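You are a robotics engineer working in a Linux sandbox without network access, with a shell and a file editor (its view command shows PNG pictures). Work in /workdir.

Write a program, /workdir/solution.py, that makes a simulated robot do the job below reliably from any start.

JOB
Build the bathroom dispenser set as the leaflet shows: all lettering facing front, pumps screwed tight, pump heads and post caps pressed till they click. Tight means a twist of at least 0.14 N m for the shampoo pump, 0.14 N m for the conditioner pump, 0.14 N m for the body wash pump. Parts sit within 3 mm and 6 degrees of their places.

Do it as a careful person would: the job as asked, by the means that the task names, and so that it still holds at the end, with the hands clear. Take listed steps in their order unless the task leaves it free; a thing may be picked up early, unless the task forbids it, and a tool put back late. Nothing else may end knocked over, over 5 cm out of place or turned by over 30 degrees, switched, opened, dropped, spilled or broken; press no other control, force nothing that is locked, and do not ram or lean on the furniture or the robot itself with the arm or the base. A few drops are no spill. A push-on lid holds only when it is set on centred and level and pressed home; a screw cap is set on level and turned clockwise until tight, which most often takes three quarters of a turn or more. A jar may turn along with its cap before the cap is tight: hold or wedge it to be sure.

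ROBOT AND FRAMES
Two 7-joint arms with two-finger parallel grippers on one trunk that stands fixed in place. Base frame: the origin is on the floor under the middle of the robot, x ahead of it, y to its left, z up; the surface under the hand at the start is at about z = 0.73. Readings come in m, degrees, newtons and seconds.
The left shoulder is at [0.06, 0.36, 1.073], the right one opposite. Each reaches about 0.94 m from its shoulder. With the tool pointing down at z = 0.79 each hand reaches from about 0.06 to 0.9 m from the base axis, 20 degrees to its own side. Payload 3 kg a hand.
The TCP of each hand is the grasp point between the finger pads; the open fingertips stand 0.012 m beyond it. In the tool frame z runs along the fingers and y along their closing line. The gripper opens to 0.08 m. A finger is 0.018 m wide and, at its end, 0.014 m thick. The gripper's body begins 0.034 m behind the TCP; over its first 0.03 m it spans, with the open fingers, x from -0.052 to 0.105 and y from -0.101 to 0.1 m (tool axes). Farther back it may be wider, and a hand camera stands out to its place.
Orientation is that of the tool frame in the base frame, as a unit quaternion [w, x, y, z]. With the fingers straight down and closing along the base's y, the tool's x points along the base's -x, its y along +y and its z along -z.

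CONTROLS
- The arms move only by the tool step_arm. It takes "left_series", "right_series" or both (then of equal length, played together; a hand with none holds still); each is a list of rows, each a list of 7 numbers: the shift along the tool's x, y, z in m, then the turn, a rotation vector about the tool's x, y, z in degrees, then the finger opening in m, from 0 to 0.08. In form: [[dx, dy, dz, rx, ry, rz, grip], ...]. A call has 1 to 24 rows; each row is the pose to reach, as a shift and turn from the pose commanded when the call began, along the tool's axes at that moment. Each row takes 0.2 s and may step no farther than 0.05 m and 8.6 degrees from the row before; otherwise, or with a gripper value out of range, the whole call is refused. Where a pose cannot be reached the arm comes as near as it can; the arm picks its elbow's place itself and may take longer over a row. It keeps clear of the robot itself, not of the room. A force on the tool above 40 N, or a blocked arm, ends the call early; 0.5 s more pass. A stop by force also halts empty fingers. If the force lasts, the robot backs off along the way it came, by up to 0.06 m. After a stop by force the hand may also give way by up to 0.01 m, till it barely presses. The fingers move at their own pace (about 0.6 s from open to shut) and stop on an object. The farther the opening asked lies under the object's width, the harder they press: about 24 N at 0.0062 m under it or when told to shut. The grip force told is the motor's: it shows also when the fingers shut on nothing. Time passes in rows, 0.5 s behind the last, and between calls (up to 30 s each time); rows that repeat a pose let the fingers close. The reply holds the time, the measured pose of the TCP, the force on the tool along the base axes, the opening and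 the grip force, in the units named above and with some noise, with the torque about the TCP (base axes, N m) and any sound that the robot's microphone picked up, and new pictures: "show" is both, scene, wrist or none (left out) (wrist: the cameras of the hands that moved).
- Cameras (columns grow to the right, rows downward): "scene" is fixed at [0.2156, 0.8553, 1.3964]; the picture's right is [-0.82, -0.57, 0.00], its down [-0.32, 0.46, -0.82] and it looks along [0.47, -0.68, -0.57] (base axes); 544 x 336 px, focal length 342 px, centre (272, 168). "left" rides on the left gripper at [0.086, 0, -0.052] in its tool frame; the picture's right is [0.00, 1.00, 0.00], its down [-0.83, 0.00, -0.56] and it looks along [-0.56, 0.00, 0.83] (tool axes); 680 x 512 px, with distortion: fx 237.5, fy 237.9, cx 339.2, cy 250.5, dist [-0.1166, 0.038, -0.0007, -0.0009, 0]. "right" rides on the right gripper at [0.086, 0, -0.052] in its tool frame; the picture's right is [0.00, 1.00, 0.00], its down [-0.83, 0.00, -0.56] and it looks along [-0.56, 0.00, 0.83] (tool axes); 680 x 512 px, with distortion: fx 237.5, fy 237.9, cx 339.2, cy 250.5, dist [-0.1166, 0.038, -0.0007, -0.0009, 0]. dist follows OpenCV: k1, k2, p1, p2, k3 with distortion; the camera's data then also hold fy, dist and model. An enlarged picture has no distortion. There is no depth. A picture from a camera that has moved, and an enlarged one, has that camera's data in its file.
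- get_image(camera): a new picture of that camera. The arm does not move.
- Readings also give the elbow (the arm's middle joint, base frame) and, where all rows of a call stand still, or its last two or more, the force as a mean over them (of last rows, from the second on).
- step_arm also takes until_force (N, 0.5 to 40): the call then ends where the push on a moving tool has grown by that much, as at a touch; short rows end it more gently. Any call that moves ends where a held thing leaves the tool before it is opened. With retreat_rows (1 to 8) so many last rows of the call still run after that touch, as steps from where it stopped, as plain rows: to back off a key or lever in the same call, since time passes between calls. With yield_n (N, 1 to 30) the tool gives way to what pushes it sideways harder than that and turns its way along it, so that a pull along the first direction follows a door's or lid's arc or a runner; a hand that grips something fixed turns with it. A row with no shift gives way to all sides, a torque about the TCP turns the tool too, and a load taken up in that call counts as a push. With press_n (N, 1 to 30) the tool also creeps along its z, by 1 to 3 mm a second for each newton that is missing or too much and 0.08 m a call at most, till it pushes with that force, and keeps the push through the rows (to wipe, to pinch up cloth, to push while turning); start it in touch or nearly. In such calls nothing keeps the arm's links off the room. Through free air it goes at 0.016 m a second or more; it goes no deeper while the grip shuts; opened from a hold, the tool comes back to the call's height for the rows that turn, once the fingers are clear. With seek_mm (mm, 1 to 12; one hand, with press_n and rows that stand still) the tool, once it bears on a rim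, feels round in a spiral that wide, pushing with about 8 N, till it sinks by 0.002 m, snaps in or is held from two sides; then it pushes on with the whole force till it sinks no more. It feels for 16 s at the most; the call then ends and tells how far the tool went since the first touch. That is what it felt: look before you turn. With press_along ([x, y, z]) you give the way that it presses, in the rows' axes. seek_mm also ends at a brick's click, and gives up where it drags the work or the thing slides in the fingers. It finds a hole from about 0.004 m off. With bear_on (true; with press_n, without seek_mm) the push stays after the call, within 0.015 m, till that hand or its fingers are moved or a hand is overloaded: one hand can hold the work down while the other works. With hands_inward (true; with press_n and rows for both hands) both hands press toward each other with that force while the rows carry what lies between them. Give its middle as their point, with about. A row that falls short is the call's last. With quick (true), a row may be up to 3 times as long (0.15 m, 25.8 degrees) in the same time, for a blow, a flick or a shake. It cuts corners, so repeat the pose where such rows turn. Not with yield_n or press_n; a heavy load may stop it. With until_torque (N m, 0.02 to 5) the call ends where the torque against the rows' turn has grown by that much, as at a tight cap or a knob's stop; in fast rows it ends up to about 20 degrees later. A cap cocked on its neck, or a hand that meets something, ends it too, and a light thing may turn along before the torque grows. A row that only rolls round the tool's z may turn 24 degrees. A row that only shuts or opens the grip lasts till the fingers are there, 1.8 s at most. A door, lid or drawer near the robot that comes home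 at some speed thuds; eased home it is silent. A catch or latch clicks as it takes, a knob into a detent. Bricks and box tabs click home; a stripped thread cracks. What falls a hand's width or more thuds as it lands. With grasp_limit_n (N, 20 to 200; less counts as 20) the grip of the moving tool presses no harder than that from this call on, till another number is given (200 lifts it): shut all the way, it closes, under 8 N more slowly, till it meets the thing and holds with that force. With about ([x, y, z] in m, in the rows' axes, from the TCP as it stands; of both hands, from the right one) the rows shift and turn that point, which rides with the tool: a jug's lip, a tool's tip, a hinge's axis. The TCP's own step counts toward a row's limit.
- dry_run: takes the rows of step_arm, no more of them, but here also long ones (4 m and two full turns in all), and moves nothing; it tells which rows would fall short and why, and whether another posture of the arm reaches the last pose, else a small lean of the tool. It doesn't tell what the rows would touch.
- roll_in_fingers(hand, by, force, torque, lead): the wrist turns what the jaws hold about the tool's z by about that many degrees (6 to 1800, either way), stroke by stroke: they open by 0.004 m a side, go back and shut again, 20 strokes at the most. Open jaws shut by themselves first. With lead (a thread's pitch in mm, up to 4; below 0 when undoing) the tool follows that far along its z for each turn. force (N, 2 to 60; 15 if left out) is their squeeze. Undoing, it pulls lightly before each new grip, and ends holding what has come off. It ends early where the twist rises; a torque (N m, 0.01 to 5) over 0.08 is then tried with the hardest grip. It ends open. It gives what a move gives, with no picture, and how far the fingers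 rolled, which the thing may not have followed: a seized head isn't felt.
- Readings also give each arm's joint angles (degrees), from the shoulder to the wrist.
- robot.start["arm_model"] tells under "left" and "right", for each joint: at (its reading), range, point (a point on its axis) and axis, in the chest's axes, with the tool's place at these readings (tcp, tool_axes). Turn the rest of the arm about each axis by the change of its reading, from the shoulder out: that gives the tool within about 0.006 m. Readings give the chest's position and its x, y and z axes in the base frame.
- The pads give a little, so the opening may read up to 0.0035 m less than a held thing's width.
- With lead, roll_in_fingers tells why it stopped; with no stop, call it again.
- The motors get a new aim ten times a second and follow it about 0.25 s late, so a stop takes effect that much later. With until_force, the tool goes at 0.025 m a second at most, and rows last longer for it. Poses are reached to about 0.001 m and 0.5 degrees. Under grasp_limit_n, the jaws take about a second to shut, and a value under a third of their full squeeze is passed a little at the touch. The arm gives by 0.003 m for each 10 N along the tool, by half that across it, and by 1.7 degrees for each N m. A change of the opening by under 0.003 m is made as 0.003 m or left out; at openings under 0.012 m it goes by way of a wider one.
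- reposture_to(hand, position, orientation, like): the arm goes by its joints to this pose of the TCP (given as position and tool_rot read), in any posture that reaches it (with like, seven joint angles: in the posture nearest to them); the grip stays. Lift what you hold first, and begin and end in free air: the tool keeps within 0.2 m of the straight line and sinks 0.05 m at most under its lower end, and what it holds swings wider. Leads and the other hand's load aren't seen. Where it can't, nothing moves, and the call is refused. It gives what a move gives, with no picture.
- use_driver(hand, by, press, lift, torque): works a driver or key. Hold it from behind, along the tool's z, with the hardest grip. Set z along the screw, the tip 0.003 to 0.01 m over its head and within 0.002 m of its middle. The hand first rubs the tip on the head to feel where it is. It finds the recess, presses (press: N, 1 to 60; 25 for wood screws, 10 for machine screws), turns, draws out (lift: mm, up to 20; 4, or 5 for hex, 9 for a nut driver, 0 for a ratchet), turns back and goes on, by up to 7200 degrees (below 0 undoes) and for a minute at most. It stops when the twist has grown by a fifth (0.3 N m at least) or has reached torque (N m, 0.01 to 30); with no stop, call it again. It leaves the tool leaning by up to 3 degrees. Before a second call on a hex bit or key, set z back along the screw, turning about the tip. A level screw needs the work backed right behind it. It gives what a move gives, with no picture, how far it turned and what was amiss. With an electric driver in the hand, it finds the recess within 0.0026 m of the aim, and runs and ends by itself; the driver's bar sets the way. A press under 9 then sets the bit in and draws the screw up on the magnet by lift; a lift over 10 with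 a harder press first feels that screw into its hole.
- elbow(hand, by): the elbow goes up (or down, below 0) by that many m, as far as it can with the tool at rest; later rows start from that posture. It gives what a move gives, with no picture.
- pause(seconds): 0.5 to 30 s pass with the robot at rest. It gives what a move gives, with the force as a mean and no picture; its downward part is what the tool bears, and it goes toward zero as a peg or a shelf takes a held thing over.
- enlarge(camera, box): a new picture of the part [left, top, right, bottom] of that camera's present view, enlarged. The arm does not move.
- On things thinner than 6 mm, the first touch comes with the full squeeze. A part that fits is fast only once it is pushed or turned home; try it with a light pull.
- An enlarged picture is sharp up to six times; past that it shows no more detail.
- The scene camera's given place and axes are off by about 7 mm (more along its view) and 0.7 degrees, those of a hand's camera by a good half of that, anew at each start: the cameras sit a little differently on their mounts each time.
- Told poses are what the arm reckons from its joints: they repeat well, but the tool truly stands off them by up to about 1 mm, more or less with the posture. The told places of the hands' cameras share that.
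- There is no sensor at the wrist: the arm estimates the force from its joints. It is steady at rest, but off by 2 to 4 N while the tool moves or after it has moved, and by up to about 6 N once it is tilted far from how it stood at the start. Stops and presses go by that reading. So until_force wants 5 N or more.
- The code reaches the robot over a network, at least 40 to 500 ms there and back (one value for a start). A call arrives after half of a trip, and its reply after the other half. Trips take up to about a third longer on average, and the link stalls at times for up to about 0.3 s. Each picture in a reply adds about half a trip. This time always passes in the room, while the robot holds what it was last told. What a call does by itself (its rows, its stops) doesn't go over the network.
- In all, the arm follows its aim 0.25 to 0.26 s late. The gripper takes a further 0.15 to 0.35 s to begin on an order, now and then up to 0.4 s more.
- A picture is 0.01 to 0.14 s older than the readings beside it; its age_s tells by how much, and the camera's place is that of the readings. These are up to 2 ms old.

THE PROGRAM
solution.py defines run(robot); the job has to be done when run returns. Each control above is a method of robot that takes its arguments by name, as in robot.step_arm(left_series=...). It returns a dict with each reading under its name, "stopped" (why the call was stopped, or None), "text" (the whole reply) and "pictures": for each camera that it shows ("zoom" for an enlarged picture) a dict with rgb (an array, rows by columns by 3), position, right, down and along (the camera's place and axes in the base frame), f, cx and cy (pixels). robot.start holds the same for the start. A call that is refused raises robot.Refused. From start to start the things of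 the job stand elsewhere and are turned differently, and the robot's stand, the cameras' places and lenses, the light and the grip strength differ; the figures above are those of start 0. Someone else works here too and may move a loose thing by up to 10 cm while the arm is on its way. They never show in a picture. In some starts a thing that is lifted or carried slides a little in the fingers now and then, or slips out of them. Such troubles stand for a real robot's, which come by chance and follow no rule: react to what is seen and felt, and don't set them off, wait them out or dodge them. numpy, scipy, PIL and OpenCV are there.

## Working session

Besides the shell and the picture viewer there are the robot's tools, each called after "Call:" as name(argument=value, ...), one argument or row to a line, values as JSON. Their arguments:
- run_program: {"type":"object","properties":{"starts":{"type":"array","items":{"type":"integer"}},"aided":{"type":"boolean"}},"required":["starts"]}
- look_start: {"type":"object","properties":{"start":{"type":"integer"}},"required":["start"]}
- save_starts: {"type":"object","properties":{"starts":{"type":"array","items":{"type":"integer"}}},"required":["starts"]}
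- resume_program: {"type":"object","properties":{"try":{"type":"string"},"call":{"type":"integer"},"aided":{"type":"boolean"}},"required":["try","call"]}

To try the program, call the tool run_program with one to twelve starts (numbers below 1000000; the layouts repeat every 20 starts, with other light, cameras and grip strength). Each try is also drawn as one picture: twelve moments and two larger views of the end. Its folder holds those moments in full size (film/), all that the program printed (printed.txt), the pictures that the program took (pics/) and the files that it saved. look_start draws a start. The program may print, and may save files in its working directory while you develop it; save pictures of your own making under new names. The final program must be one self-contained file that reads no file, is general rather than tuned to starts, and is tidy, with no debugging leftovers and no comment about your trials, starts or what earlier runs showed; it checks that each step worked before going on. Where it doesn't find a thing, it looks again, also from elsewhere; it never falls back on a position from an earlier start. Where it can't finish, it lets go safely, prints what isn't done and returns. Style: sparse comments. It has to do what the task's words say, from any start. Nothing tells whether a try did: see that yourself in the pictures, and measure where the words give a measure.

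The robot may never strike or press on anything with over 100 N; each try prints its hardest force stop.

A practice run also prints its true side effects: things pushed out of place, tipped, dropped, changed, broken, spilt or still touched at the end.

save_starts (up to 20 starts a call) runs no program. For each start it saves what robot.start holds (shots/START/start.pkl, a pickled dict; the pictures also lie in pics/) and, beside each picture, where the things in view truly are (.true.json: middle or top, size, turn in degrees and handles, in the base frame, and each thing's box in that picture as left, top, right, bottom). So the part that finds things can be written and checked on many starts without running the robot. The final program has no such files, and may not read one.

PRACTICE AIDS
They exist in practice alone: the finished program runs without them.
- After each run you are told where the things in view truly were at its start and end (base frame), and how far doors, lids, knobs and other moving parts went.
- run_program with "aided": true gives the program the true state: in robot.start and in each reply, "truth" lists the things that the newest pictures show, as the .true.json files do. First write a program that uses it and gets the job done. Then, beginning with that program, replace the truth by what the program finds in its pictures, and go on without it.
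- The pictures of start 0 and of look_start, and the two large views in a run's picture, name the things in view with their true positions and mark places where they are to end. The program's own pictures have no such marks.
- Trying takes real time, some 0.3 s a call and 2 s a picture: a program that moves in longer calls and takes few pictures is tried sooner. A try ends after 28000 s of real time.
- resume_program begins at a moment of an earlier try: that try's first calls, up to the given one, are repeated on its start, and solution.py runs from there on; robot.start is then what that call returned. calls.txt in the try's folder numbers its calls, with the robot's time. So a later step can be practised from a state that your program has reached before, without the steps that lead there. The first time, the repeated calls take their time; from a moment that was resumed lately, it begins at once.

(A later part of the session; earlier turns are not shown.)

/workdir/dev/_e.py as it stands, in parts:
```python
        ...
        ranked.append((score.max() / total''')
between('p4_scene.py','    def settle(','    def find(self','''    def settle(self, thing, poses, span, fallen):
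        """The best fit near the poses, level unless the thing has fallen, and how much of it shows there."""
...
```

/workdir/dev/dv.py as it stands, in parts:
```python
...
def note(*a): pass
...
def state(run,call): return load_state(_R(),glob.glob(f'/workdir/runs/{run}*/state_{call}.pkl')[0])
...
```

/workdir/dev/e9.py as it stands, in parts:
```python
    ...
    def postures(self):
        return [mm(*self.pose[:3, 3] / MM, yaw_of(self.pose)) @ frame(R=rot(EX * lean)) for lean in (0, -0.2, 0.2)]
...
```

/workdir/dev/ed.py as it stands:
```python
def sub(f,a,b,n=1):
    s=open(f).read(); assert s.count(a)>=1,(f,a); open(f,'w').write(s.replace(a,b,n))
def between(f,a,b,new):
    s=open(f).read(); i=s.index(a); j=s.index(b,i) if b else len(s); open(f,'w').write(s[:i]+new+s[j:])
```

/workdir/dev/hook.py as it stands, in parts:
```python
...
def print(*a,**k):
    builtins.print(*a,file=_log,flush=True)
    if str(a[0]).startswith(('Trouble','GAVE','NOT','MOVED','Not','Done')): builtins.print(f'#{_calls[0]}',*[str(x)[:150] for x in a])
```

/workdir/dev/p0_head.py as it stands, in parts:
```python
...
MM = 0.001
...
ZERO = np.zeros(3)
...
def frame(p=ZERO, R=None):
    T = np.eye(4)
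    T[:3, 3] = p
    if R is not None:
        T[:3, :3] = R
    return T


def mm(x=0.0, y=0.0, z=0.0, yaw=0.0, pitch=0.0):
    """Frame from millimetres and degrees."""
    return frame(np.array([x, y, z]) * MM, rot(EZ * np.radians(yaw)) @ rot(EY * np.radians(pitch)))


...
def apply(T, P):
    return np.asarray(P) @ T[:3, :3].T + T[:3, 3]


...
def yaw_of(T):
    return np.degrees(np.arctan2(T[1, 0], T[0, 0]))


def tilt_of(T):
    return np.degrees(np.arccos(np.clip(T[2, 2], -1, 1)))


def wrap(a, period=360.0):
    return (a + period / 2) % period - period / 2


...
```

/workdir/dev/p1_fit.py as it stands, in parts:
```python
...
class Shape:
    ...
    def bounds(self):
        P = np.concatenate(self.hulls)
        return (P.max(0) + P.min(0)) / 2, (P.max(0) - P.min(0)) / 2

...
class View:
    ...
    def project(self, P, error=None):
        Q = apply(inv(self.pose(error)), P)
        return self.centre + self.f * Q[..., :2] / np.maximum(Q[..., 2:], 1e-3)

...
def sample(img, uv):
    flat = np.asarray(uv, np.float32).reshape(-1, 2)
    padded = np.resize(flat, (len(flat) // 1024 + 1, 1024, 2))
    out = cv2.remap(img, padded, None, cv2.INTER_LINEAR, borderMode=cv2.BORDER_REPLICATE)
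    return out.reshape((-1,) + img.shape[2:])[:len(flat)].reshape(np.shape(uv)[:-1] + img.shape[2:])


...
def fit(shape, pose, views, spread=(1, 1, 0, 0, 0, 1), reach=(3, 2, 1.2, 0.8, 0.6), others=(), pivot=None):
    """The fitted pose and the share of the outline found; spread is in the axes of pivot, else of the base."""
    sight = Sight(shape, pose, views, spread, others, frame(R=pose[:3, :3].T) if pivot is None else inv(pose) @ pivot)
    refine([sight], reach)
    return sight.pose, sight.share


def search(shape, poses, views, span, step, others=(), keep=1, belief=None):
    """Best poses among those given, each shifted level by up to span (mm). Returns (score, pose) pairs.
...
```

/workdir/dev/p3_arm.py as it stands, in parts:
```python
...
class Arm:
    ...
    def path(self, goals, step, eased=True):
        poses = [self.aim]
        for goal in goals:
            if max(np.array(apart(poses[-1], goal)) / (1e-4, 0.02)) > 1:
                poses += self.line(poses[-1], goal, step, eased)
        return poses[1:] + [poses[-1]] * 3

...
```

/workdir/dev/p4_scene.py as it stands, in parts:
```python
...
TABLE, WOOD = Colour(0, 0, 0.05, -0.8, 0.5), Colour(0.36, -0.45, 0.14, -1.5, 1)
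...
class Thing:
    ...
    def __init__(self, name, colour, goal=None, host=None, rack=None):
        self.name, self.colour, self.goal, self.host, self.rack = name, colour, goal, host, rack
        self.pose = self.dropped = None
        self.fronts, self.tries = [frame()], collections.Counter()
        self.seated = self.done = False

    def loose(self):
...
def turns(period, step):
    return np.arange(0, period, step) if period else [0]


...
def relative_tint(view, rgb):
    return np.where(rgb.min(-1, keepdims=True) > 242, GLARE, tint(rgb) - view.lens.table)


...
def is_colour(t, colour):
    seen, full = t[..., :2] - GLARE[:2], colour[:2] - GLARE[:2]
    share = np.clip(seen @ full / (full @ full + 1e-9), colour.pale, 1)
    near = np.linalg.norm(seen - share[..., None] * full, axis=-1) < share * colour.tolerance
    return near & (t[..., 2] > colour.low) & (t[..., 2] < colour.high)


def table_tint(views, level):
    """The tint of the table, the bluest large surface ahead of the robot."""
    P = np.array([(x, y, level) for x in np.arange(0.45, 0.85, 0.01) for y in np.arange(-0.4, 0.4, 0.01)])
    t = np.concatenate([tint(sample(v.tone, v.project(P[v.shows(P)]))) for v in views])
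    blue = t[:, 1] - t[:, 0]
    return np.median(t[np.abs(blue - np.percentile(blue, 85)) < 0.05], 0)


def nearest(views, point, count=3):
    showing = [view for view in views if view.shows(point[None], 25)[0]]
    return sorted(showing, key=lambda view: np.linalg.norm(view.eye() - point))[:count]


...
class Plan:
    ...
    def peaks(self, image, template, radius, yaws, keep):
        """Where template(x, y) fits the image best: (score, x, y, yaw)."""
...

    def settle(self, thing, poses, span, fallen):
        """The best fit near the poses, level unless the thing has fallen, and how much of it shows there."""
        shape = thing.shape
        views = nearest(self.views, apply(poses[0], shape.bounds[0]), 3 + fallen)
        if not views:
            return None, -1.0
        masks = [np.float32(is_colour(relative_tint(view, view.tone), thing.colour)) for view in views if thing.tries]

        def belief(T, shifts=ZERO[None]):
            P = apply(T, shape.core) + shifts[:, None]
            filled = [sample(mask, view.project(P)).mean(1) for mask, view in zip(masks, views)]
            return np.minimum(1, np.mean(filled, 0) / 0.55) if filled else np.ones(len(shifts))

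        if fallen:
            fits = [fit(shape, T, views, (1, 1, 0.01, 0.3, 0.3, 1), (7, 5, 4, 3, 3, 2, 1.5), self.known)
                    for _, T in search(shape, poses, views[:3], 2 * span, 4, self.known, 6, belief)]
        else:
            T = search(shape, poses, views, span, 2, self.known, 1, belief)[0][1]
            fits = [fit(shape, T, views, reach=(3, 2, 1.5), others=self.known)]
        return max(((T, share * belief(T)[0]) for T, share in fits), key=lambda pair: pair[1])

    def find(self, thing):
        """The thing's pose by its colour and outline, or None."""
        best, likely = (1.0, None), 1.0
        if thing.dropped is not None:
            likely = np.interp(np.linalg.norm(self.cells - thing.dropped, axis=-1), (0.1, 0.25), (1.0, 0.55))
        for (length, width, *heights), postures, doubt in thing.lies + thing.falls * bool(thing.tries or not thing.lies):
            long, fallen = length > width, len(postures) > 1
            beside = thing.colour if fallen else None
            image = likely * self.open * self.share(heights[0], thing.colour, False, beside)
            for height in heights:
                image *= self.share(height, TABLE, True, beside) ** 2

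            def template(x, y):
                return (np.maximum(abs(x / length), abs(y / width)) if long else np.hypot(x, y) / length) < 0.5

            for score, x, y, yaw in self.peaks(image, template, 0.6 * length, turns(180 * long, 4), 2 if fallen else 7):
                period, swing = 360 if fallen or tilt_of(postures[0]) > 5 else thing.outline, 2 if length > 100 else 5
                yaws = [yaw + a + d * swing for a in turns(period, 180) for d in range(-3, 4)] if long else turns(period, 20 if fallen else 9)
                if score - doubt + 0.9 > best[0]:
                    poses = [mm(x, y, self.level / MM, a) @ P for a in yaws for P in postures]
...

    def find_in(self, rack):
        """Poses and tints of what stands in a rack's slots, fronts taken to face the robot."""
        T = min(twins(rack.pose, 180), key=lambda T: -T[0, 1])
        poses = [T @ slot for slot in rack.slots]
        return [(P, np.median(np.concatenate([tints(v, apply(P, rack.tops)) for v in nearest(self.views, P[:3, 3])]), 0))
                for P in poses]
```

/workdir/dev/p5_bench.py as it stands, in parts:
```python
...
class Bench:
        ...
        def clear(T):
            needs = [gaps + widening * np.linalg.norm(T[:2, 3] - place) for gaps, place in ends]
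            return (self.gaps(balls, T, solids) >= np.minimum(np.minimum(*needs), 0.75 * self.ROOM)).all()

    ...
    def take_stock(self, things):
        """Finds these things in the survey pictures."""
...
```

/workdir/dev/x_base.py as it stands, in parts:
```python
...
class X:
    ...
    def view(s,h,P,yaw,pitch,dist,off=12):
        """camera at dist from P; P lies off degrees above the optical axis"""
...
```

```bash
cd /workdir/runs; F='felt\|reposture_to\|holdfits\|cand p.* rack\|== state.*before\|found stand\| face '; awk '$1 ~ /^#/{n=substr($1,2)+0} n>=600 && n<=672' 048_start61/log.txt | grep -v "$F" | cut -c1-170 | head -30; echo;  awk '$1 ~ /^#/{n=substr($1,2)+0} n>=640 && n<=695' 048_start62/log.txt | grep -v "$F" | cut -c1-170 | head -40; echo;  awk '$1 ~ /^#/{n=substr($1,2)+0} n>=735 && n<=755' 048_start65/log.txt | grep -v "cand" | cut -c1-330 | head -30
```

```text
  #600 v120 t1604 c147 bears   [ 0.5 -0.1  2.7] [0.9 1.4 6.3] 4 
  #601 v120 t1606 c147 bears   [0.3 0.3 2.9] [-0.5  1.3  7.4] 4 
  #602 v120 t1609 c147 bears   [0.4 0.  2. ] [2.9 1.2 7.4] 4 
  #603 v120 t1611 c147 bears   [0.5 0.4 2.7] [-0.1  2.3  8.6] 4 
  #604 v120 t1613 c147 bears   [-0.1  0.3  2.2] [-0.4  3.7  6.5] 4 
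  #605 v120 t1616 c147 bears   [ 0.4 -0.1  2.2] [2.5 1.5 5.3] 4 
  #606 v120 t1618 c147 bears   [0.1 0.7 2.8] [-0.5  3.3  9. ] 4 
  #607 v120 t1620 c147 bears   [0.6 0.2 2.7] [-0.1  3.9  8. ] 4 
  #608 v120 t1622 c147 bears   [0.8 0.2 2.9] [1.7 4.  6.5] 4 
  #609 v120 t1625 c147 bears   [0.6 0.1 2.5] [0.1 3.7 7. ] 4 
  #610 v120 t1627 c147 bears   [ 0.2 -0.4  2.7] [0.6 4.1 6.9] 4 
  #611 v120 t1629 c147 bears   [0.3 0.3 2.6] [-0.7  4.8  8.9] 4 
  #612 v120 t1632 c147 bears   [0.9 0.3 3. ] [-1.1  4.7  7.5] 4 
  #613 v120 t1634 c147 bears   [0.2 0.4 2.5] [-1.4  5.   8.3] 4 
  #614 v120 t1636 c147 bears   [1.  0.3 2.8] [1.1 3.3 5.8] 4 
  #615 v120 t1638 c147 bears   [0.2 0.2 2.7] [0.4 3.3 4.8] 4 
  #616 v120 t1641 c147 bears   [0.8 0.4 2.6] [0.8 3.6 7.1] 4 
  #617 v120 t1643 c147 bears   [ 0.2 -0.   2.7] [1.4 4.6 7.7] 4 
  #618 v120 t1645 c147 bears   [1.1 0.2 2.7] [2.4 3.9 6.9] 4 
  #619 v120 t1647 c147 bears   [0.  0.5 2.8] [0.3 4.  8.3] 4 
  #620 v120 t1650 c147 bears   [0.9 0.2 2.6] [1.1 3.3 7.2] 4 
  #621 v120 t1652 c147 bears   [ 0.9 -0.3  2.8] [0.2 3.8 8.3] 4 
  #622 v120 t1654 c147 bears   [0.7 0.4 2.6] [0.6 3.6 7.9] 4 
  #623 v120 t1656 c147 bears   [0.3 0.1 2.5] [0.9 4.  8.5] 4 
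  #624 v120 t1659 c147 bears   [0.6 0.1 2.5] [1.2 4.3 9. ] 4 
  #625 v120 t1661 c147 bears   [0.8 0.2 2.6] [0.4 3.8 6.3] 4 
  #626 v120 t1664 c147 bears   [0.3 0.6 2.7] [-0.2  4.1  7. ] 4 
  #627 v120 t1666 c147 bears   [ 1.  -0.2  2.6] [0.6 2.5 7.5] 4 
  #632 v121 t1674 c149 sight shampoo name plate (454.5 -26.8 761.7 y-59.9 t0.3) 0.918 hold (0.1 0.0 0.2 y-0.1 t0.0)  | err 0.4 1.2 -0.3 y-2.9 truetilt 1
  #633 v122 t1674 c149 sight stand (519.7 -60.5 730.6 y-59.9 t0.0) 0.674  | err -0.3 0.5 0.1 y0.1 truetilt 0

== state 640 stock
  #640 v141 t1566 c176 cand body wash name plate (512.4 131.2 730.2 y58.9 t0.0) 0.980 0.341 0.000 
  #640 v141 t1566 c177 cand body wash name plate (904.7 211.6 730.2 y0.0 t0.0) 0.452 0.166 0.000 
  #640 v141 t1566 c178 cand body wash name plate (505.9 133.4 732.2 y-100.2 t90.0) 0.978 0.817 0.000 
  #640 v141 t1566 c180 found body wash name plate (505.9 133.4 732.2 y-100.2 t90.0)  | err 0.7 -0.1 0.2 y-0.2 truetilt 90
== state 649 stock
  #649 v144 t1597 c182 cand body wash name plate (520.0 131.9 730.2 y79.2 t0.0) 0.909 0.459 0.000 
  #649 v144 t1597 c184 cand body wash name plate (506.0 133.5 732.2 y-100.1 t90.0) 0.897 0.896 0.000 
  #649 v144 t1597 c185 found body wash name plate (506.0 133.5 732.2 y-100.1 t90.0)  | err 0.7 0.1 0.2 y-0.1 truetilt 90
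  #649 v144 t1597 c234 pick body wash name plate (506.0 133.5 732.2 y-100.1 t90.0) left 0.980 (-0.0 -10.6 14.0 y-90.0 t90.0) 61 
  #652 v145 t1638 c235 sight body wash name plate (505.9 133.7 732.1 y-100.0 t90.0) 0.760  | err 0.6 0.3 0.1 y-0.0 truetilt 90
  #654 v145 t1643 c235 bears   [-0.1  0.2  0.4] [-0.3 -0.1  2.9] 1 
  #655 v145 t1645 c235 bears   [-0.   0.2  2.4] [-1.8  0.7  7.7] 1 
  #656 v145 t1646 c235 flat   [-0.1  0.2 -0.6] [-0.4 -0.3  2.7] 
  #657 v145 t1648 c235 gripped   48.700 38.000 
  #661 v146 t1656 c237 sight body wash name plate (466.8 222.0 762.4 y150.0 t90.0) 0.667 hold (0.0 -0.2 0.0 y0.0 t0.1)  | err -0.2 -0.1 -0.6 y-0.0 truetilt 90
  #666 v147 t1666 c237 sight body wash name plate (467.5 222.1 732.1 y150.2 t90.0) 0.764  | err 0.6 -0.0 0.1 y0.2 truetilt 90
  #666 v147 t1666 c240 pick body wash name plate (467.5 222.1 732.1 y150.2 t90.0) left 0.608 (-0.0 -13.4 25.6 y-90.0 t137.0) -33 
  #669 v148 t1680 c241 sight body wash name plate (466.7 221.8 731.9 y150.2 t90.0) 0.758  | err -0.2 -0.4 -0.1 y0.2 truetilt 90
  #671 v148 t1686 c241 bears   [0.3 0.  0.7] [ 1.6 -0.5  2.3] 1 
  #672 v148 t1687 c241 bears   [0.3 0.  2.7] [0.4 0.7 8. ] 1 
  #673 v148 t1688 c241 flat   [ 0.2  0.  -0.3] [ 1.4 -0.5  0.9] 
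  #674 v148 t1691 c241 gripped   48.700 37.700 
  #679 v149 t1704 c243 sight body wash name plate (459.9 210.2 759.6 y-59.9 t0.1) 0.879 hold (0.0 0.2 -0.3 y-0.0 t0.4)  | err 0.9 0.2 -0.4 y0.1 truetilt 0
  #684 v150 t1714 c243 sight body wash name plate (460.2 210.6 730.2 y-59.9 t0.0) 0.916  | err 1.2 0.6 0.2 y0.1 truetilt 0
  #684 v150 t1714 c243 pick body wash name plate (460.2 210.6 730.2 y-59.9 t0.0) left 0.000 (-0.0 -5.3 25.8 y-90.0 t154.0) 107 
  #689 v151 t1734 c243 sight body wash name plate (460.4 210.2 730.0 y-59.8 t0.0) 0.901  | err 1.4 0.2 -0.0 y0.2 truetilt 0
  #691 v151 t1740 c243 gripped   49.200 38.100 
      #693 step_arm {} stopped: stopped in row 8 (left hand): the held thing left the tool {}
Trouble: the body wash name plate slipped out of the fingers.

  #735 v178 t1930 c370 sight body wash name plate (483.8 1.2 731.5 y-81.2 t90.0) 0.907  | err -0.4 1.3 -0.5 y-0.2 truetilt 90
  #736 v178 t1933 c370 felt   0.5 left [ 0.7 -0.1  0.1] 
  #737 v178 t1935 c370 bears   [ 0.2 -0.4  1. ] [0.1 0.6 3.2] 1 
  #738 v178 t1936 c370 bears   [ 0.2 -0.4  3. ] [-0.5 -0.8  8.1] 1 
  #739 v178 t1938 c370 flat   [ 0.1 -0.4 -0. ] [0.5 0.6 0.5] 
  #740 v178 t1939 c370 gripped   48.900 22.100 
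  #743 v179 t1946 c372 holdfits   0.78/0.1/-0.0 0.78/0.1/-0.0 0.78/0.1/-0.0 0.42/12.0/-0.0 0.58/9.2/-0.0 0.61/12.4/-0.0 
  #743 v179 t1946 c372 sight body wash name plate (419.9 -224.1 761.7 y-0.3 t90.1) 0.782 hold (0.1 0.0 -0.0 y-0.0 t0.1)  | err -1.0 0.9 -0.3 y0.7 truetilt 90
  #744 v179 t1950 c372 felt   0.5 left [ 0.5 -0.3  0.5] 
  #748 v180 t1955 c372 sight body wash name plate (420.0 -224.5 731.3 y0.1 t90.0) 0.906  | err -1.0 0.5 -0.7 y0.1 truetilt 90
  #748 v180 t1955 c378 pick body wash name plate (420.0 -224.5 731.3 y0.1 t90.0) right 0.689 (-0.0 -13.4 25.6 y-90.0 t137.0) 5 
      #749 step_arm {} stopped: None {'right hand out of reach, approached as far as the arm can': 'row 4 (row 4: joint 5, 6 at its end (1 is at the shoulder); short by 0.023 m and 1.0 degrees)'}
Trouble: the right arm fell short by 102 mm and 1 degrees.
      #750 step_arm {'until_force': 15} stopped: None {'right hand out of reach, approached as far as the arm can': 'row 1 (row 1: joint 5, 6 at its end (1 is at the shoulder); short by 0.008 m and 0.0 degrees)'}
      #751 step_arm {} stopped: None {'right hand out of reach, approached as far as the arm can': 'row 1 (row 1: joint 5, 6 at its end (1 is at the shoulder); short by 0.01 m and 1.0 degrees)'}
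      #752 step_arm {'until_force': 15} stopped: None {'right hand out of reach, approached as far as the arm can': 'row 1 (row 1: joint 5, 6 at its end (1 is at the shoulder); short by 0.009 m and 0.0 degrees)'}
      #753 reposture_to {} stopped: None {}
```

```bash
cd /workdir/runs; python3 - <<'E'
import pickle
for r,ns in (('048_start62',range(216,225)),('048_start65',range(176,182))):
    for n in ns:
        d=pickle.load(open(f'{r}/v{n:03d}.pkl','rb')); print(r,n,d['call'],d['side'],d['joints'],d['tcp'].round(3))
s=pickle.load(open('../shots/0/start.pkl','rb')); print(s['arm_model']['left']['range'],s['arm_model']['right']['range'])
E
F='felt\|reposture_to\|cand p.* rack\|== state.*before\|found stand'; awk '$1 ~ /^#/{n=substr($1,2)+0} n>=528 && n<=600' 048_start61/log.txt | grep -v "$F" | cut -c1-170 | head -40;  awk '$1 ~ /^#/{n=substr($1,2)+0} n>=632' 048_start61/log.txt | grep -v "$F" | cut -c1-170 | grep -v bears | head -30
```

```text
048_start62 216 883 left [-27.7  -3.   32.2 152.    3.3  30.8 106.7] [0.481 0.331 0.896]
048_start62 217 887 left [-12.4   0.9   8.1 157.6  -0.6  21.8 -48.8] [0.451 0.389 0.853]
048_start62 218 890 left [  19.3   12.9   -7.3  145.   127.9   -0.9 -122.4] [0.465 0.353 0.829]
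048_start62 219 896 left [  23.5   20.6   -4.5  136.    11.8   43.1 -170.7] [0.464 0.21  0.796]
048_start62 220 901 left [  22.2   19.4   -4.2  133.    10.    47.3 -170.2] [0.483 0.21  0.818]
048_start62 221 904 left [  22.4   23.2   -5.4  127.2   11.6   55.1 -172. ] [0.489 0.21  0.815]
048_start62 222 912 left [ 39.1  40.6   5.8 106.  120.9 -20.2 -93.8] [0.555 0.049 0.798]
048_start62 223 913 left [ 39.1  40.6   5.8 106.  120.9 -20.2 -93.8] [0.555 0.049 0.798]
048_start62 224 914 left [ 39.1  40.6   5.8 106.  120.9 -20.2 -93.8] [0.555 0.049 0.798]
048_start65 176 723 left [ 41.4  21.5  -0.9 121.5   0.5  36.9 100.3] [ 0.499 -0.015  0.873]
048_start65 177 727 left [   4.4   28.3   39.8  107.   -22.3   52.5 -185. ] [ 0.541 -0.05   0.943]
048_start65 178 735 right [  1.4  33.6  35.2 128.5 -84.8  24.6  97.3] [ 0.47  -0.004  0.796]
048_start65 179 743 right [  -4.1   32.6    5.2  132.1 -130.9  -23.    43.6] [ 0.42  -0.222  0.775]
048_start65 180 748 right [  -2.9   29.1    1.4  133.2 -132.2  -26.5   43.2] [ 0.42  -0.241  0.796]
048_start65 181 755 right [-15.8 -23.    9.5 139.4   4.2  63.6 -28.7] [ 0.48 -0.4   1.09]
[[-164.0, 164.0], [-99.0, 99.0], [-164.0, 164.0], [6.0, 174.0], [-164.0, 164.0], [-33.0, 179.0], [-209.0, 119.0]] [[-164.0, 164.0], [-99.0, 99.0], [-164.0, 164.0], [6.0, 174.0], [-164.0, 164.0], [-33.0, 179.0], [-209.0, 119.0]]
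== state 534 stock
  #534 v109 t1433 c128 cand shampoo name plate (395.9 173.4 730.3 y96.8 t0.0) 0.482 0.718 0.000 
  #534 v109 t1433 c135 cand shampoo name plate (428.3 200.0 736.8 y94.0 t6.0) 0.472 0.711 0.150 
  #534 v109 t1433 c136 found shampoo name plate (395.9 173.4 730.3 y96.8 t0.0)  | err -0.1 0.4 0.3 y0.8 truetilt 0
== state 544 stock
  #544 v112 t1471 c139 cand shampoo name plate (396.2 173.5 730.3 y96.1 t0.0) 0.638 0.923 0.000 
  #544 v112 t1471 c140 found shampoo name plate (396.2 173.5 730.3 y96.1 t0.0)  | err 0.2 0.5 0.3 y0.1 truetilt 0
  #544 v112 t1471 c140 face shampoo name plate (396.2 173.5 730.3 y-83.9 t0.0) 0.154 885.475 
  #544 v112 t1471 c140 pick shampoo name plate (396.2 173.5 730.3 y-83.9 t0.0) left 0.200 (-0.0 -4.7 26.0 y-90.0 t157.0) 89 
  #547 v113 t1487 c141 sight shampoo name plate (396.4 173.4 730.3 y-87.2 t0.0) 0.617  | err 0.4 0.4 0.3 y-3.2 truetilt 0
  #548 v114 t1487 c141 sight shampoo name plate (398.0 173.4 730.3 y-86.4 t0.0) 0.500  | err 2.0 0.4 0.3 y-2.4 truetilt 0
  #550 v114 t1495 c141 gripped   49.200 21.100 
  #554 v115 t1507 c143 holdfits   0.88/0.0/0.6 0.87/0.0/0.6 0.88/0.0/0.6 0.73/6.1/0.3 0.53/9.0/0.2 0.47/6.0/0.1 
  #554 v115 t1507 c143 sight shampoo name plate (453.4 -25.7 762.4 y-59.5 t0.1) 0.885 hold (-0.9 0.0 -0.1 y0.6 t0.0)  | err 0.4 1.3 0.4 y-2.5 truetilt 0
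  #555 v116 t1507 c144 sight stand (519.9 -60.2 730.8 y-60.0 t0.0) 0.690  | err -0.1 0.8 0.4 y0.0 truetilt 0
  #556 v117 t1507 c144 sight stand (519.8 -60.3 730.8 y-60.0 t0.0) 0.695  | err -0.2 0.7 0.3 y0.0 truetilt 0
  #558 v117 t1515 c144 bears   [ 0.1 -0.   0.1] [ 1.8  2.3 -1.4] 0 
  #559 v117 t1516 c144 bears   [ 0.1 -0.1  2. ] [0.9 2.6 3.8] 0 
  #560 v117 t1518 c144 bears   [-0.  -0.   2.4] [0.5 2.8 5.8] 4 
  #561 v117 t1521 c144 bears   [-0.3  0.   2.8] [0.6 1.7 7.2] 4 
  #562 v117 t1523 c144 bears   [-0.2  0.   2.7] [0.5 2.4 6.8] 4 
  #563 v117 t1525 c144 bears   [-0.2 -0.4  2.8] [2.3 0.7 5.8] 4 
  #564 v117 t1528 c144 bears   [-0.1  0.2  2.7] [1.3 2.4 6.9] 4 
  #565 v117 t1530 c144 bears   [-0.1 -0.1  2.7] [-0.3  3.8  7. ] 4 
  #566 v117 t1532 c144 bears   [-0.3 -0.4  2.1] [0.2 2.  6. ] 4 
  #567 v117 t1534 c144 bears   [-0.1  0.4  2.7] [1.  2.9 5.2] 4 
  #568 v117 t1536 c144 bears   [ 0.4 -0.1  2.9] [-0.5  3.3  6.7] 4 
  #569 v117 t1539 c144 bears   [ 0.3 -0.1  2.6] [-0.6  2.8  6.2] 4 
  #570 v117 t1541 c144 bears   [ 0.6 -0.4  2.6] [1.6 0.8 6.4] 4 
  #571 v117 t1543 c144 bears   [0.2 0.1 2.7] [-0.4  1.9  8.1] 4 
  #572 v117 t1546 c144 bears   [-0.2  0.1  2.8] [0.3 2.5 8.1] 4 
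  #573 v117 t1548 c144 bears   [0.2 0.3 2.7] [0.5 2.3 7.7] 4 
  #574 v117 t1550 c144 bears   [ 0.3 -0.3  2.7] [1.2 2.6 6.3] 4 
  #575 v117 t1553 c144 bears   [ 0.1 -0.2  2.8] [1.5 2.8 7.2] 4 
  #576 v117 t1555 c144 bears   [-0.4 -0.2  2.8] [1.8 1.2 6.9] 4 
  #577 v117 t1557 c144 bears   [0.2 0.3 2.9] [1.2 1.6 7.7] 4 
  #578 v117 t1560 c144 bears   [ 0.2 -0.   2.8] [0.5 2.4 6.4] 4 
  #579 v117 t1562 c144 bears   [-0.2 -0.4  2.8] [-0.3  2.   7.2] 4 
  #580 v117 t1564 c144 bears   [0.2 0.  2.9] [-0.5  1.8  7.1] 4 
  #581 v117 t1566 c144 bears   [0.2 0.1 2.6] [-0.9  2.9  5.2] 4 
  #632 v121 t1674 c149 holdfits   0.92/0.0/-0.1 0.92/0.0/-0.1 0.92/0.0/-0.1 0.89/2.2/-0.1 0.90/2.4/-0.0 0.90/0.2/-0.0 
  #632 v121 t1674 c149 sight shampoo name plate (454.5 -26.8 761.7 y-59.9 t0.3) 0.918 hold (0.1 0.0 0.2 y-0.1 t0.0)  | err 0.4 1.2 -0.3 y-2.9 truetilt 1
  #633 v122 t1674 c149 sight stand (519.7 -60.5 730.6 y-59.9 t0.0) 0.674  | err -0.3 0.5 0.1 y0.1 truetilt 0
  #634 v123 t1674 c150 sight stand (519.7 -60.4 730.6 y-60.0 t0.0) 0.691  | err -0.3 0.6 0.1 y0.0 truetilt 0
Trouble: the shampoo name plate did not go in.
  #676 v124 t1776 c153 holdfits   0.93/0.0/-0.2 0.93/0.0/-0.2 0.92/0.0/-0.2 0.48/5.8/0.0 0.92/0.2/-0.2 0.82/2.8/-0.2 
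  #676 v124 t1776 c153 sight shampoo name plate (397.1 174.1 760.4 y-87.5 t0.1) 0.925 hold (-0.1 0.0 0.0 y-0.2 t0.0)  | err 0.2 1.1 0.4 y-2.5 truetilt 1
== state 705 stock
  #705 v134 t1842 c159 found plate rack (425.1 224.2 730.3 y94.0 t0.0) 
  #705 v134 t1842 c160 cand shampoo name plate (396.2 173.5 730.3 y96.9 t0.0) 0.548 0.740 0.000 
  #705 v134 t1842 c168 cand shampoo name plate (427.2 215.0 737.2 y94.1 t4.2) 0.645 0.619 0.150 
== state 715 stock
  #715 v137 t1883 c172 cand shampoo name plate (396.3 172.3 730.3 y95.3 t0.0) 0.729 0.867 0.000 
  #715 v137 t1883 c173 found shampoo name plate (396.3 172.3 730.3 y95.3 t0.0)  | err -0.7 -0.7 0.3 y-0.7 truetilt 0
  #715 v137 t1883 c173 face shampoo name plate (396.3 172.3 730.3 y95.3 t0.0) 0.006 415.494 
  #715 v137 t1883 c173 face shampoo name plate (396.3 172.3 758.3 y-84.7 t180.0) 0.004 441.993 
  #719 v138 t1901 c175 sight shampoo name plate (396.6 173.0 730.2 y-83.3 t0.0) 0.776  | err -0.4 -0.0 0.2 y0.7 truetilt 0
  #719 v138 t1901 c175 face shampoo name plate (396.6 173.0 730.2 y-83.3 t0.0) 0.179 2144.329 
  #719 v138 t1901 c175 pick shampoo name plate (396.6 173.0 730.2 y-83.3 t0.0) right 0.200 (-0.0 -4.7 26.0 y-90.0 t157.0) -102 
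  #725 v139 t1924 c175 sight shampoo name plate (397.5 173.2 729.9 y-84.2 t0.0) 0.922  | err 0.5 0.2 -0.1 y-0.2 truetilt 0
  #727 v139 t1931 c175 gripped   49.200 21.000 
  #732 v140 t1944 c178 holdfits   0.88/0.0/0.1 0.88/0.0/0.1 0.55/0.0/0.0 0.88/0.3/0.1 0.86/2.4/0.0 0.74/9.0/0.0 
  #732 v140 t1944 c178 sight shampoo name plate (453.5 -26.1 762.1 y-60.2 t0.2) 0.879 hold (-0.4 0.0 0.2 y0.1 t0.0)  | err 0.5 0.9 0.1 y0.8 truetilt 0
  #733 v141 t1944 c178 sight stand (520.2 -60.3 730.4 y-60.3 t0.0) 0.710  | err 0.2 0.7 -0.0 y-0.3 truetilt 0
  #734 v142 t1944 c178 sight stand (520.2 -60.3 730.4 y-60.3 t0.0) 0.689  | err 0.2 0.7 -0.1 y-0.3 truetilt 0
  #745 v143 t1970 c179 sight stand (519.9 -60.4 730.5 y-60.1 t0.0) 0.699  | err -0.1 0.6 -0.0 y-0.1 truetilt 0
  #746 v144 t1970 c179 sight stand (519.9 -60.4 730.5 y-60.1 t0.0) 0.679  | err -0.1 0.6 -0.0 y-0.1 truetilt 0
  #747 v145 t1970 c179 overhang shampoo name plate  -0.400 [  0. -79. 227.]  | err 0.5 -0.1 0.5 y0.9 truetilt 0 
  #753 v146 t1991 c181 sight body wash name plate (419.7 297.7 734.3 y94.0 t0.0) 0.490  | err -1.3 5.7 0.3 y-0.0 truetilt 0
  #754 v147 t1991 c181 sight body wash name plate (420.2 293.0 734.2 y95.0 t0.0) 0.660  | err -0.8 1.0 0.2 y1.0 truetilt 0
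```

```bash
cd /workdir/dev; ./snap.sh; python3 - <<'E'
from ed import *
# --- things
sub('p4_scene.py',"""        self.pose = self.dropped = None
        self.fronts, self.tries = [frame()], collections.Counter()
        self.seated = self.done = False
""","""        self.pose = self.berth = self.lost_at = None
        self.fronts, self.tries = [frame()], collections.Counter()
        self.seated = self.unchecked = self.done = False

    def lose(self, T):
        \"\"\"Notes that it went astray near T.\"\"\"
        self.pose, self.rack, self.lost_at = None, None, T[:2, 3].copy()
        self.seated = self.unchecked = self.done = False
""")
between('p4_scene.py',"    def settle(self","    def find_in(self",'''    def settle(self, thing, poses, span, fallen):
        """The best fit near the poses, level unless the thing has fallen, and how much of it shows there."""
        shape = thing.shape
        views = nearest(self.views, apply(poses[0], shape.bounds[0]), 3 + fallen)
        if not views:
            return None, -1.0
        belief = colour_fill(thing, views if thing.tries else [])
        if fallen:
            fits = [fit(shape, T, views, (1, 1, 0.01, 0.3, 0.3, 1), (7, 5, 4, 3, 3, 2, 1.5), self.known)
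                    for _, T in search(shape, poses, views[:3], 2 * span, 4, self.known, 6, belief)]
        else:
            T = search(shape, poses, views, span, 2, self.known, 1, belief)[0][1]
            fits = [fit(shape, T, views, reach=(3, 2, 1.5), others=self.known)]
        return max(((T, share * belief(T)[0]) for T, share in fits), key=lambda pair: pair[1])

    def find(self, thing, haunts=()):
        """The thing's pose by its colour and outline, on the table or at one of its haunts, or None."""
        best, likely = (1.0, None), 1.0
        for P in haunts:
            T, share = self.settle(thing, [P], 2, False)
            note('cand', thing, T, 0.5, share, -1.0)
            best = max(best, (2 * share, T), key=lambda pair: pair[0])
        if thing.lost_at is not None:
            likely = np.interp(np.linalg.norm(self.cells - thing.lost_at, axis=-1), (0.1, 0.25), (1.0, 0.55))
        for (length, width, *heights), postures, doubt in thing.lies + thing.falls * bool(thing.tries or not thing.lies):
            long, fallen = length > width, len(postures) > 1
            beside = thing.colour if fallen else None
            image = likely * self.open * self.share(heights[0], thing.colour, False, beside)
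            for height in heights:
                image *= self.share(height, TABLE, True, beside) ** 2

            def template(x, y):
                return (np.maximum(abs(x / length), abs(y / width)) if long else np.hypot(x, y) / length) < 0.5

            for score, x, y, yaw in self.peaks(image, template, 0.6 * length, turns(180 * long, 4), 2 if fallen else 7):
                period, swing = 360 if fallen or tilt_of(postures[0]) > 5 else thing.outline, 2 if length > 100 else 5
                yaws = [yaw + a + d * swing for a in turns(period, 180) for d in range(-3, 4)] if long else turns(period, 20 if fallen else 9)
                if score - doubt + 0.9 > best[0]:
                    poses = [mm(x, y, self.level / MM, a) @ P for a in yaws for P in postures]
                    T, share = self.settle(thing, poses, 6 + length / 16, fallen)
                    note('cand', thing, T, score, share, doubt)
                    best = max(best, (score + share - doubt, T), key=lambda pair: pair[0])
        return best[1]

''')
sub('p4_scene.py',"def table_tint(views",'''def colour_fill(thing, views):
    """A function that tells how well the thing's colour fills it at a pose, for each of some shifts; 1 without views."""
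    masks = [np.float32(is_colour(relative_tint(view, view.tone), thing.colour)) for view in views]

    def belief(T, shifts=ZERO[None]):
        P = apply(T, thing.shape.core) + shifts[:, None]
        filled = [sample(mask, view.project(P)).mean(1) for mask, view in zip(masks, views)]
        return np.minimum(1, np.mean(filled, 0) / 0.55) if filled else np.ones(len(shifts))

    return belief


def table_tint(views''')
E
cat ed.py; cat > t81.py <<'E'
# replay of the searches for dropped parts
from dv import *
import dv
def tcheck(part,T,TR):
    name='post cap' if 'cap' in part.name else part.name
    c=[t for t in TR if t['name']==name]
    if not c: return 'no truth',None
    if T is None: return 'NONE',c[0]
    m=apply(T,np.array([0,-.0119,.0102]) if name.endswith('head') else part.shape.bounds[0]); t=min(c,key=lambda t:np.linalg.norm(m-t['centre']))
    d=np.linalg.norm(m-t['centre'])*1000; tl=min(abs(tilt_of(T)-t['tilt']),abs(180-tilt_of(T)-t['tilt']) if 'plate' in name else 999)
    return f"{'BAD ' if d>4 or tl>8 else ''}{d:.1f} t{tilt_of(T):.0f}/{t['tilt']} y{wrap(yaw_of(T)-t['yaw'],180):.0f}",t
C=[]
dv.note=lambda w,th=None,T=None,*m: C.append((th,T,*m)) if w=='cand' else None
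def cases(pat):
    for f in sorted(glob.glob(f'/workdir/runs/{pat}*/stock_*.pkl'),key=lambda f:(os.path.dirname(f),int(f.split('_')[-1][:-4]))):
        S=pickle.load(open(f,'rb')); run=os.path.dirname(f); call=int(f.split('_')[-1][:-4])
        yield S,run,call
def load(S,run,call):
    J=state(os.path.basename(run),call); L={a.side:a.lens for a in J.arms}
    J.views=views(run,nums=[int(v[1:]) for v in S['views']])
    for v in J.views: v.lens=L[v.side]
    for t in J.things:
        if S['tries'][t.name]: t.tries[0]=1
        t.lost_at=S['dropped'][t.name]
    return J
if __name__=='__main__':
  seen=set()
  for S,run,call in cases(sys.argv[1]):
    if sys.argv[2:] and sys.argv[2] not in('far','near') and str(call) not in sys.argv[2].split(','): continue
    if sys.argv[2:] and sys.argv[2]==('far' if len(S['views'])<5 else 'near'): continue
    names=[n for n in S['things'] if S['tries'][n]]
    TR=[t for k,t in S['truth'].items() if k]
    key=(run,len(S['views'])<5,tuple(names),str([t['centre'] for t in TR if t['name'] in names]))
    if len(S['views'])>5 and key in seen: continue
    seen.add(key)
    J=load(S,run,call); t0=time.time()
    L=[t for t in J.things if t.name in names]
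    for p in L: p.pose=None
    for p in J.pumps+J.plates:
        if p in L: p.berth=BERTH(J,p,run) if 'BERTH' in globals() else None
    C.clear(); J.take_stock(L)
    for p in L:
        r,t=tcheck(p,p.pose,TR)
        cs=[f"{'H' if c[4]<0 else ''}{c[2]:.2f}+{c[3]:.2f}-{max(c[4],0):.2f}{'*' if 'BAD' not in tcheck(p,c[1],TR)[0] else ''}" for c in sorted([c for c in C if c[0] is p and c[1] is not None],key=lambda c:-(c[2]+c[3]-c[4]))[:5]]
        print(os.path.basename(run)[-2:],call,len(J.views),p.name[:4]+p.name[-5:],r,t and (t['centre'],t['tilt']),' '.join(cs),round(time.time()-t0),flush=True)
E
(timeout 570 python3 t81.py 048 far > /tmp/a.txt 2>&1 &) ; timeout 570 python3 t81.py 048 near; sleep 20; echo; cat /tmp/a.txt
```

```text
def sub(f,a,b,n=1):
    s=open(f).read(); assert s.count(a)>=1,(f,a); open(f,'w').write(s.replace(a,b,n))
def between(f,a,b,new):
    s=open(f).read(); i=s.index(a); j=s.index(b,i) if b else len(s); open(f,'w').write(s[:i]+new+s[j:])
61 445 3 body head 0.9 t90/90 y-2 ([0.375, -0.239, 0.739], 90) 0.63+0.76-0.03* 0.63+0.55-0.03 0.63+0.35-0.03* 0.41+0.47-0.00 5
61 544 3 shamplate 0.6 t0/0 y0 ([0.396, 0.173, 0.744], 0) 0.64+0.92-0.00* 3
61 715 3 shamplate 1.0 t0/0 y-1 ([0.397, 0.173, 0.744], 0) 0.73+0.87-0.00* 3
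61 805 3 bodyplate BAD 3.7 t16/0 y-0 ([0.451, 0.286, 0.744], 0) 0.52+0.74-0.15 0.41+0.55-0.00* 9
61 857 3 bodyplate 0.7 t90/90 y0 ([0.579, 0.389, 0.732], 90) 0.77+0.91-0.00* 0.82+0.42-0.00 4
61 966 3 condplate 0.6 t0/0 y-0 ([0.405, 0.093, 0.744], 0) 0.73+0.89-0.00* 3
62 211 3 leftt cap 0.9 t0/0 y84 ([0.501, -0.211, 0.739], 0) 0.78+0.87-0.00* 0.78+0.66-0.03 0.78+0.65-0.03 3
62 257 3 leftt cap 0.9 t0/0 y52 ([0.537, -0.117, 0.739], 0) 0.81+0.89-0.00* 1
62 557 3 shamplate 1.1 t89/90 y0 ([0.516, 0.43, 0.744], 90) 0.89+0.95-0.20* 0.96+0.68-0.15 0.65+0.60-0.00 14
62 649 3 bodyplate 0.8 t90/90 y-0 ([0.519, 0.131, 0.732], 90) 0.90+0.90-0.00* 0.91+0.46-0.00 4
62 731 3 bodyplate 0.6 t0/0 y0 ([0.474, 0.174, 0.744], 0) 0.76+0.84-0.00* 3
62 807 3 condplate NONE ([0.489, 0.351, 0.756], 0)  3
62 818 3 condplate NONE ([0.489, 0.351, 0.756], 0) 0.48+0.61-0.15 8
62 872 3 condplate NONE ([0.489, 0.351, 0.756], 0)  2
62 883 3 condplate 0.6 t2/0 y0 ([0.489, 0.351, 0.756], 0) 0.59+0.63-0.15* 9
63 860 3 shamplate 0.6 t90/90 y-0 ([0.661, -0.025, 0.732], 90) 0.74+0.94-0.00* 0.92+0.46-0.00 4
63 1022 3 bodyplate 0.7 t0/0 y-0 ([0.638, 0.101, 0.744], 0) 0.65+0.80-0.00* 3
63 1166 3 condplate 0.7 t90/90 y-0 ([0.555, 0.11, 0.732], 90) 0.68+0.88-0.00* 0.95+0.38-0.00 4
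65 391 3 sham head 1.6 t180/180 y1 ([0.577, -0.135, 0.74], 180) 0.84+0.86-0.03* 0.84+0.70-0.03 0.84+0.65-0.03 0.70+0.55-0.00 5
65 428 3 sham head 1.0 t180/180 y0 ([0.577, -0.135, 0.74], 180) 0.79+0.90-0.03* 0.79+0.71-0.03 0.79+0.67-0.03 0.70+0.57-0.00 6
65 465 3 sham head 1.3 t180/180 y1 ([0.577, -0.135, 0.74], 180) 0.84+0.85-0.03* 0.84+0.70-0.03 0.84+0.67-0.03 0.68+0.50-0.00 5
65 505 3 sham head 0.9 t180/180 y-1 ([0.577, -0.135, 0.74], 180) 0.75+0.77-0.03* 0.75+0.69-0.03 0.75+0.65-0.03 0.69+0.57-0.00 0.65+0.52-0.03 10
65 638 3 shamplate 1.0 t0/0 y-0 ([0.438, 0.275, 0.744], 0) 0.68+0.90-0.00* 4
65 727 3 bodyplate 1.9 t90/90 y2 ([0.498, 0.002, 0.732], 90) 0.91+0.79-0.00* 0.95+0.42-0.00 0.52+0.29-0.00 4
65 785 3 bodyplate 1.1 t90/90 y0 ([0.421, -0.211, 0.732], 90) 0.60+0.87-0.00* 0.61+0.36-0.00 4
65 881 3 condplate 1.6 t90/90 y-0 ([0.392, 0.194, 0.744], 90) 0.81+0.88-0.20* 0.91+0.67-0.15 0.78+0.37-0.00 14
67 401 3 body pump NONE ([0.781, -0.339, 0.806], 0)  0
67 484 3 body pump NONE ([0.781, -0.339, 0.806], 0)  0
67 567 3 body pump NONE ([0.781, -0.339, 0.806], 0)  0
67 650 3 body pump NONE ([0.781, -0.339, 0.806], 0)  0
67 874 3 shamplate 0.6 t0/0 y-0 ([0.748, 0.184, 0.744], 0) 0.78+0.91-0.00* 3
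67 989 3 bodyplate 1.1 t0/0 y-0 ([0.504, 0.25, 0.744], 0) 0.80+0.88-0.00* 3

61 432 10 body head 0.8 t90/90 y-0 ([0.375, -0.239, 0.739], 90) 0.60+0.50-0.03* 0.60+0.47-0.03 0.60+0.39-0.03* 0.47+0.33-0.00 0.32+0.17-0.03 9
61 534 10 shamplate 0.5 t0/0 y1 ([0.396, 0.173, 0.744], 0) 0.48+0.72-0.00* 0.47+0.71-0.15 11
61 705 10 shamplate 1.0 t0/0 y1 ([0.397, 0.173, 0.744], 0) 0.55+0.74-0.00* 0.65+0.62-0.15 11
61 796 10 bodyplate 1.1 t0/0 y-0 ([0.451, 0.286, 0.744], 0) 0.69+0.81-0.00* 5
61 846 10 bodyplate 0.8 t90/90 y0 ([0.579, 0.389, 0.732], 90) 0.83+0.81-0.00* 0.81+0.51-0.00 5
61 956 10 condplate 0.7 t0/0 y1 ([0.405, 0.093, 0.744], 0) 0.66+0.81-0.00* 5
62 202 10 leftt cap 1.2 t0/0 y57 ([0.501, -0.211, 0.739], 0) 0.57+0.83-0.00* 0.57+0.74-0.03 0.57+0.46-0.03 3
62 548 10 shamplate BAD 4.1 t75/90 y0 ([0.516, 0.43, 0.744], 90) 0.88+0.81-0.20 0.98+0.65-0.15 0.77+0.52-0.00 15
62 640 10 bodyplate 0.7 t90/90 y-0 ([0.519, 0.131, 0.732], 90) 0.98+0.82-0.00* 0.98+0.34-0.00 0.45+0.17-0.00 6
62 722 10 bodyplate 0.7 t180/0 y0 ([0.474, 0.174, 0.744], 0) 0.81+0.78-0.00* 5
62 795 10 condplate BAD 412.3 t28/0 y-80 ([0.489, 0.351, 0.756], 0) 0.37+0.79-0.15 0.34+0.64-0.15 15
63 414 10 cond head NONE ([0.474, -0.174, 0.01], 180)  2
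63 805 10 shamplate 0.5 t90/90 y-2 ([0.661, -0.025, 0.732], 90) 0.49+0.65-0.00* 0.52+0.23-0.00 0.40+0.32-0.15 0.41+0.28-0.15 17
63 967 10 bodyplate 0.6 t1/0 y-0 ([0.638, 0.101, 0.744], 0) 0.89+0.84-0.15* 0.72+0.83-0.00* 11
63 1108 10 condplate BAD 15.9 t0/90 y-7 ([0.555, 0.11, 0.732], 90) 0.91+0.40-0.00 0.57+0.62-0.00* 6
65 380 10 sham head 1.2 t180/180 y-0 ([0.577, -0.135, 0.74], 180) 0.92+0.72-0.03* 0.92+0.59-0.03 0.92+0.58-0.03 0.74+0.49-0.00 6
65 629 10 shamplate 0.7 t0/0 y0 ([0.438, 0.275, 0.744], 0) 0.42+0.77-0.00* 0.55+0.79-0.15 0.73+0.58-0.15 16
65 717 10 bodyplate 1.4 t90/90 y-0 ([0.498, 0.002, 0.732], 90) 0.95+0.62-0.00* 0.96+0.67-0.20* 1.00+0.37-0.00 0.87+0.47-0.15 10
```

```bash
cd /workdir/runs; F='felt\|reposture_to\|holdfits\|bears\|cand p.* rack\|== state.*before\|found stand\|sight stand'; awk '$1 ~ /^#/{n=substr($1,2)+0} n>=763 && n<=850' 048_start61/log.txt | grep -v "$F" | cut -c1-170 | head -40; cat ../dev/t74.py
```

```text
== state 796 stock
  #796 v158 t2096 c187 found plate rack (425.6 215.4 730.3 y93.9 t0.0) 
  #796 v158 t2096 c189 cand body wash name plate (450.5 286.9 730.3 y93.8 t0.0) 0.694 0.814 0.000 
  #796 v158 t2096 c191 found body wash name plate (450.5 286.9 730.3 y93.8 t0.0)  | err -0.5 0.9 0.3 y-0.2 truetilt 0
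  #796 v158 t2096 c191 face body wash name plate (450.5 286.9 730.3 y93.8 t0.0) 0.004 346.489 
  #796 v158 t2096 c191 face body wash name plate (450.5 286.9 758.3 y-86.2 t180.0) 0.005 368.737 
== state 805 stock
  #805 v161 t2127 c193 cand body wash name plate (450.8 286.7 730.3 y93.5 t0.0) 0.409 0.546 0.000 
  #805 v161 t2127 c199 cand body wash name plate (458.4 286.8 731.1 y-86.4 t15.6) 0.521 0.744 0.150 
  #805 v161 t2127 c200 found body wash name plate (458.4 286.8 731.1 y-86.4 t15.6)  | err 3.6 0.7 0.6 y-0.4 truetilt 0
  #805 v161 t2127 c200 face body wash name plate (458.4 286.8 731.1 y-86.4 t15.6) 0.069 579.110 
  #805 v161 t2127 c201 pick body wash name plate (458.4 286.8 731.1 y-86.4 t15.6) left 0.000 (0.0 13.4 25.6 y-90.0 t137.0) 56 
  #809 v162 t2150 c202 sight body wash name plate (458.3 286.7 731.1 y-86.2 t15.6) 0.762  | err 3.5 0.6 0.6 y-0.2 truetilt 0
  #811 v162 t2156 c202 gripped   49.000 20.800 
  #815 v163 t2166 c204 sight body wash name plate (579.5 390.0 760.0 y149.9 t0.1) 0.802 hold (0.1 -0.0 -0.5 y-0.2 t0.0)  | err -1.5 -3.0 -1.0 y-0.1 truetilt 16
  #820 v164 t2176 c204 sight body wash name plate (587.5 396.2 730.3 y150.2 t0.0) 0.299  | err 8.5 7.2 12.3 y0.2 truetilt 90
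  #821 v165 t2176 c204 sight body wash name plate (572.8 377.5 730.3 y150.0 t0.0) 0.368  | err -6.2 -11.5 12.3 y0.0 truetilt 90
Trouble: the body wash name plate is not where it was.
== state 846 stock
  #846 v175 t2234 c211 cand body wash name plate (573.0 376.9 730.3 y150.1 t0.0) 0.813 0.512 0.000 
  #846 v175 t2234 c213 cand body wash name plate (585.3 401.3 732.3 y150.1 t90.0) 0.833 0.808 0.000 
  #846 v175 t2234 c215 found body wash name plate (585.3 401.3 732.3 y150.1 t90.0)  | err -0.7 0.2 0.3 y0.1 truetilt 90
  #846 v175 t2234 c215 face body wash name plate (585.3 401.3 732.3 y150.1 t90.0) 0.025 401.509 
  #846 v175 t2234 c215 face body wash name plate (571.3 377.1 732.3 y-29.9 t90.0) 0.004 406.026 
  #846 v175 t2234 c215 face body wash name plate (585.3 401.3 732.3 y150.1 t90.0) 0.059 682.392 
# random falls of small parts, real fetch on a dry job
from t28 import *
import dv
dv.note=lambda *a:None
SP=pickle.load(open('SPOT.pkl','rb'))
class Dry(Job):
    def find_front(s,p): pass
    def examine(s,p,m): pass
    def leg(s,p,goal,what):
        w=s.choose(p,p.pose,goal); arm=w.arm
        if arm is None: raise Trouble('no way')
        arm.load,arm.held,arm.width=p,inv(w.grasp.pose),w.grasp.width
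        a=raised(w.start@w.grasp.pose,(p.depth+10 if s.fallen(p) else p.draw)*MM); c=raised(w.goal@w.grasp.pose,(max(p.draw,p.depth)+5)*MM)
        v=next(filter(None,(s.route(arm,a,c,arm.balls(),s.solids(),0.0 if p.low else s.ceiling(),care) for care in(.7,.35,.1))),None); arm.load=None
        C=''.join('C' if arm.cramped(P@w.grasp.pose) else '' for P in (w.start,w.goal))
        s.out.append(f'[{what} {arm.side[0]}{w.cost:.1f}{C} {180-tilt_of(a):.0f}/{180-tilt_of(c):.0f} t{tilt_of(goal):.0f} @{goal[0,3]*1000:.0f},{goal[1,3]*1000:.0f}'+(']' if v else ' NOROUTE]'))
        p.pose=w.goal; p.rack=None
    def shift(s,p,goal): s.leg(p,goal,'' if p is s.part else p.name)
    def pick(s,p,goal): s.leg(p,goal,'put')
def fall(seed,kind):
    rng=np.random.default_rng(seed)
    while True:
        s=int(rng.integers(20)); J=truejob(s,Dry); J.level=J.stand.pose[2,3]; J.stand.pose=SP[s]; J.out=[]
        L=getattr(J,kind); b=J.part=L[int(rng.integers(len(L)))]
        for q in J.parts[:J.parts.index(b)]: q.pose=J.stand.pose@q.goal; q.seated=True; q.rack=None
        u=rng.uniform(0,1); p=(1-u)*b.pose[:3,3]+u*(J.stand.pose@b.goal)[:3,3]
        P=b.rests[int(rng.choice(len(b.rests),p={'plates':(.1,.42,.42,.06),'heads':(0,.4,.4,.2),'caps':(0,.8,.2),'pumps':(.5,.5)}[kind]))]
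        yaw=rng.uniform(0,360) if kind!='plates' or rng.random()<.3 else -90+rng.normal(0,25)
        T=mm(p[0]/MM,p[1]/MM,J.level/MM)@mm(*rng.normal(0,50 if kind=='pumps' else 22,2),0,yaw)@P
        if J.gaps(b.shape.balls,T,J.solids(b)[1:]).min()<0.001 or not J.on_table(apply(T,b.shape.corners()),0): continue
        b.pose=T; b.rack=None; return s,J,b
if __name__=='__main__':
  for seed in (map(int,sys.argv[3:]) if sys.argv[2]=="l" else range(int(sys.argv[2]),int(sys.argv[3]))):
    s,J,b=fall(seed,sys.argv[1]); t0=time.time(); first=show(inv(J.stand.pose)@b.pose)
    try: J.fetch(b)
    except Trouble as t: J.out.append('FAIL')
    print(seed,s,b.name[:4],first.replace('.00',''),*J.out,round(time.time()-t0),flush=True)
```

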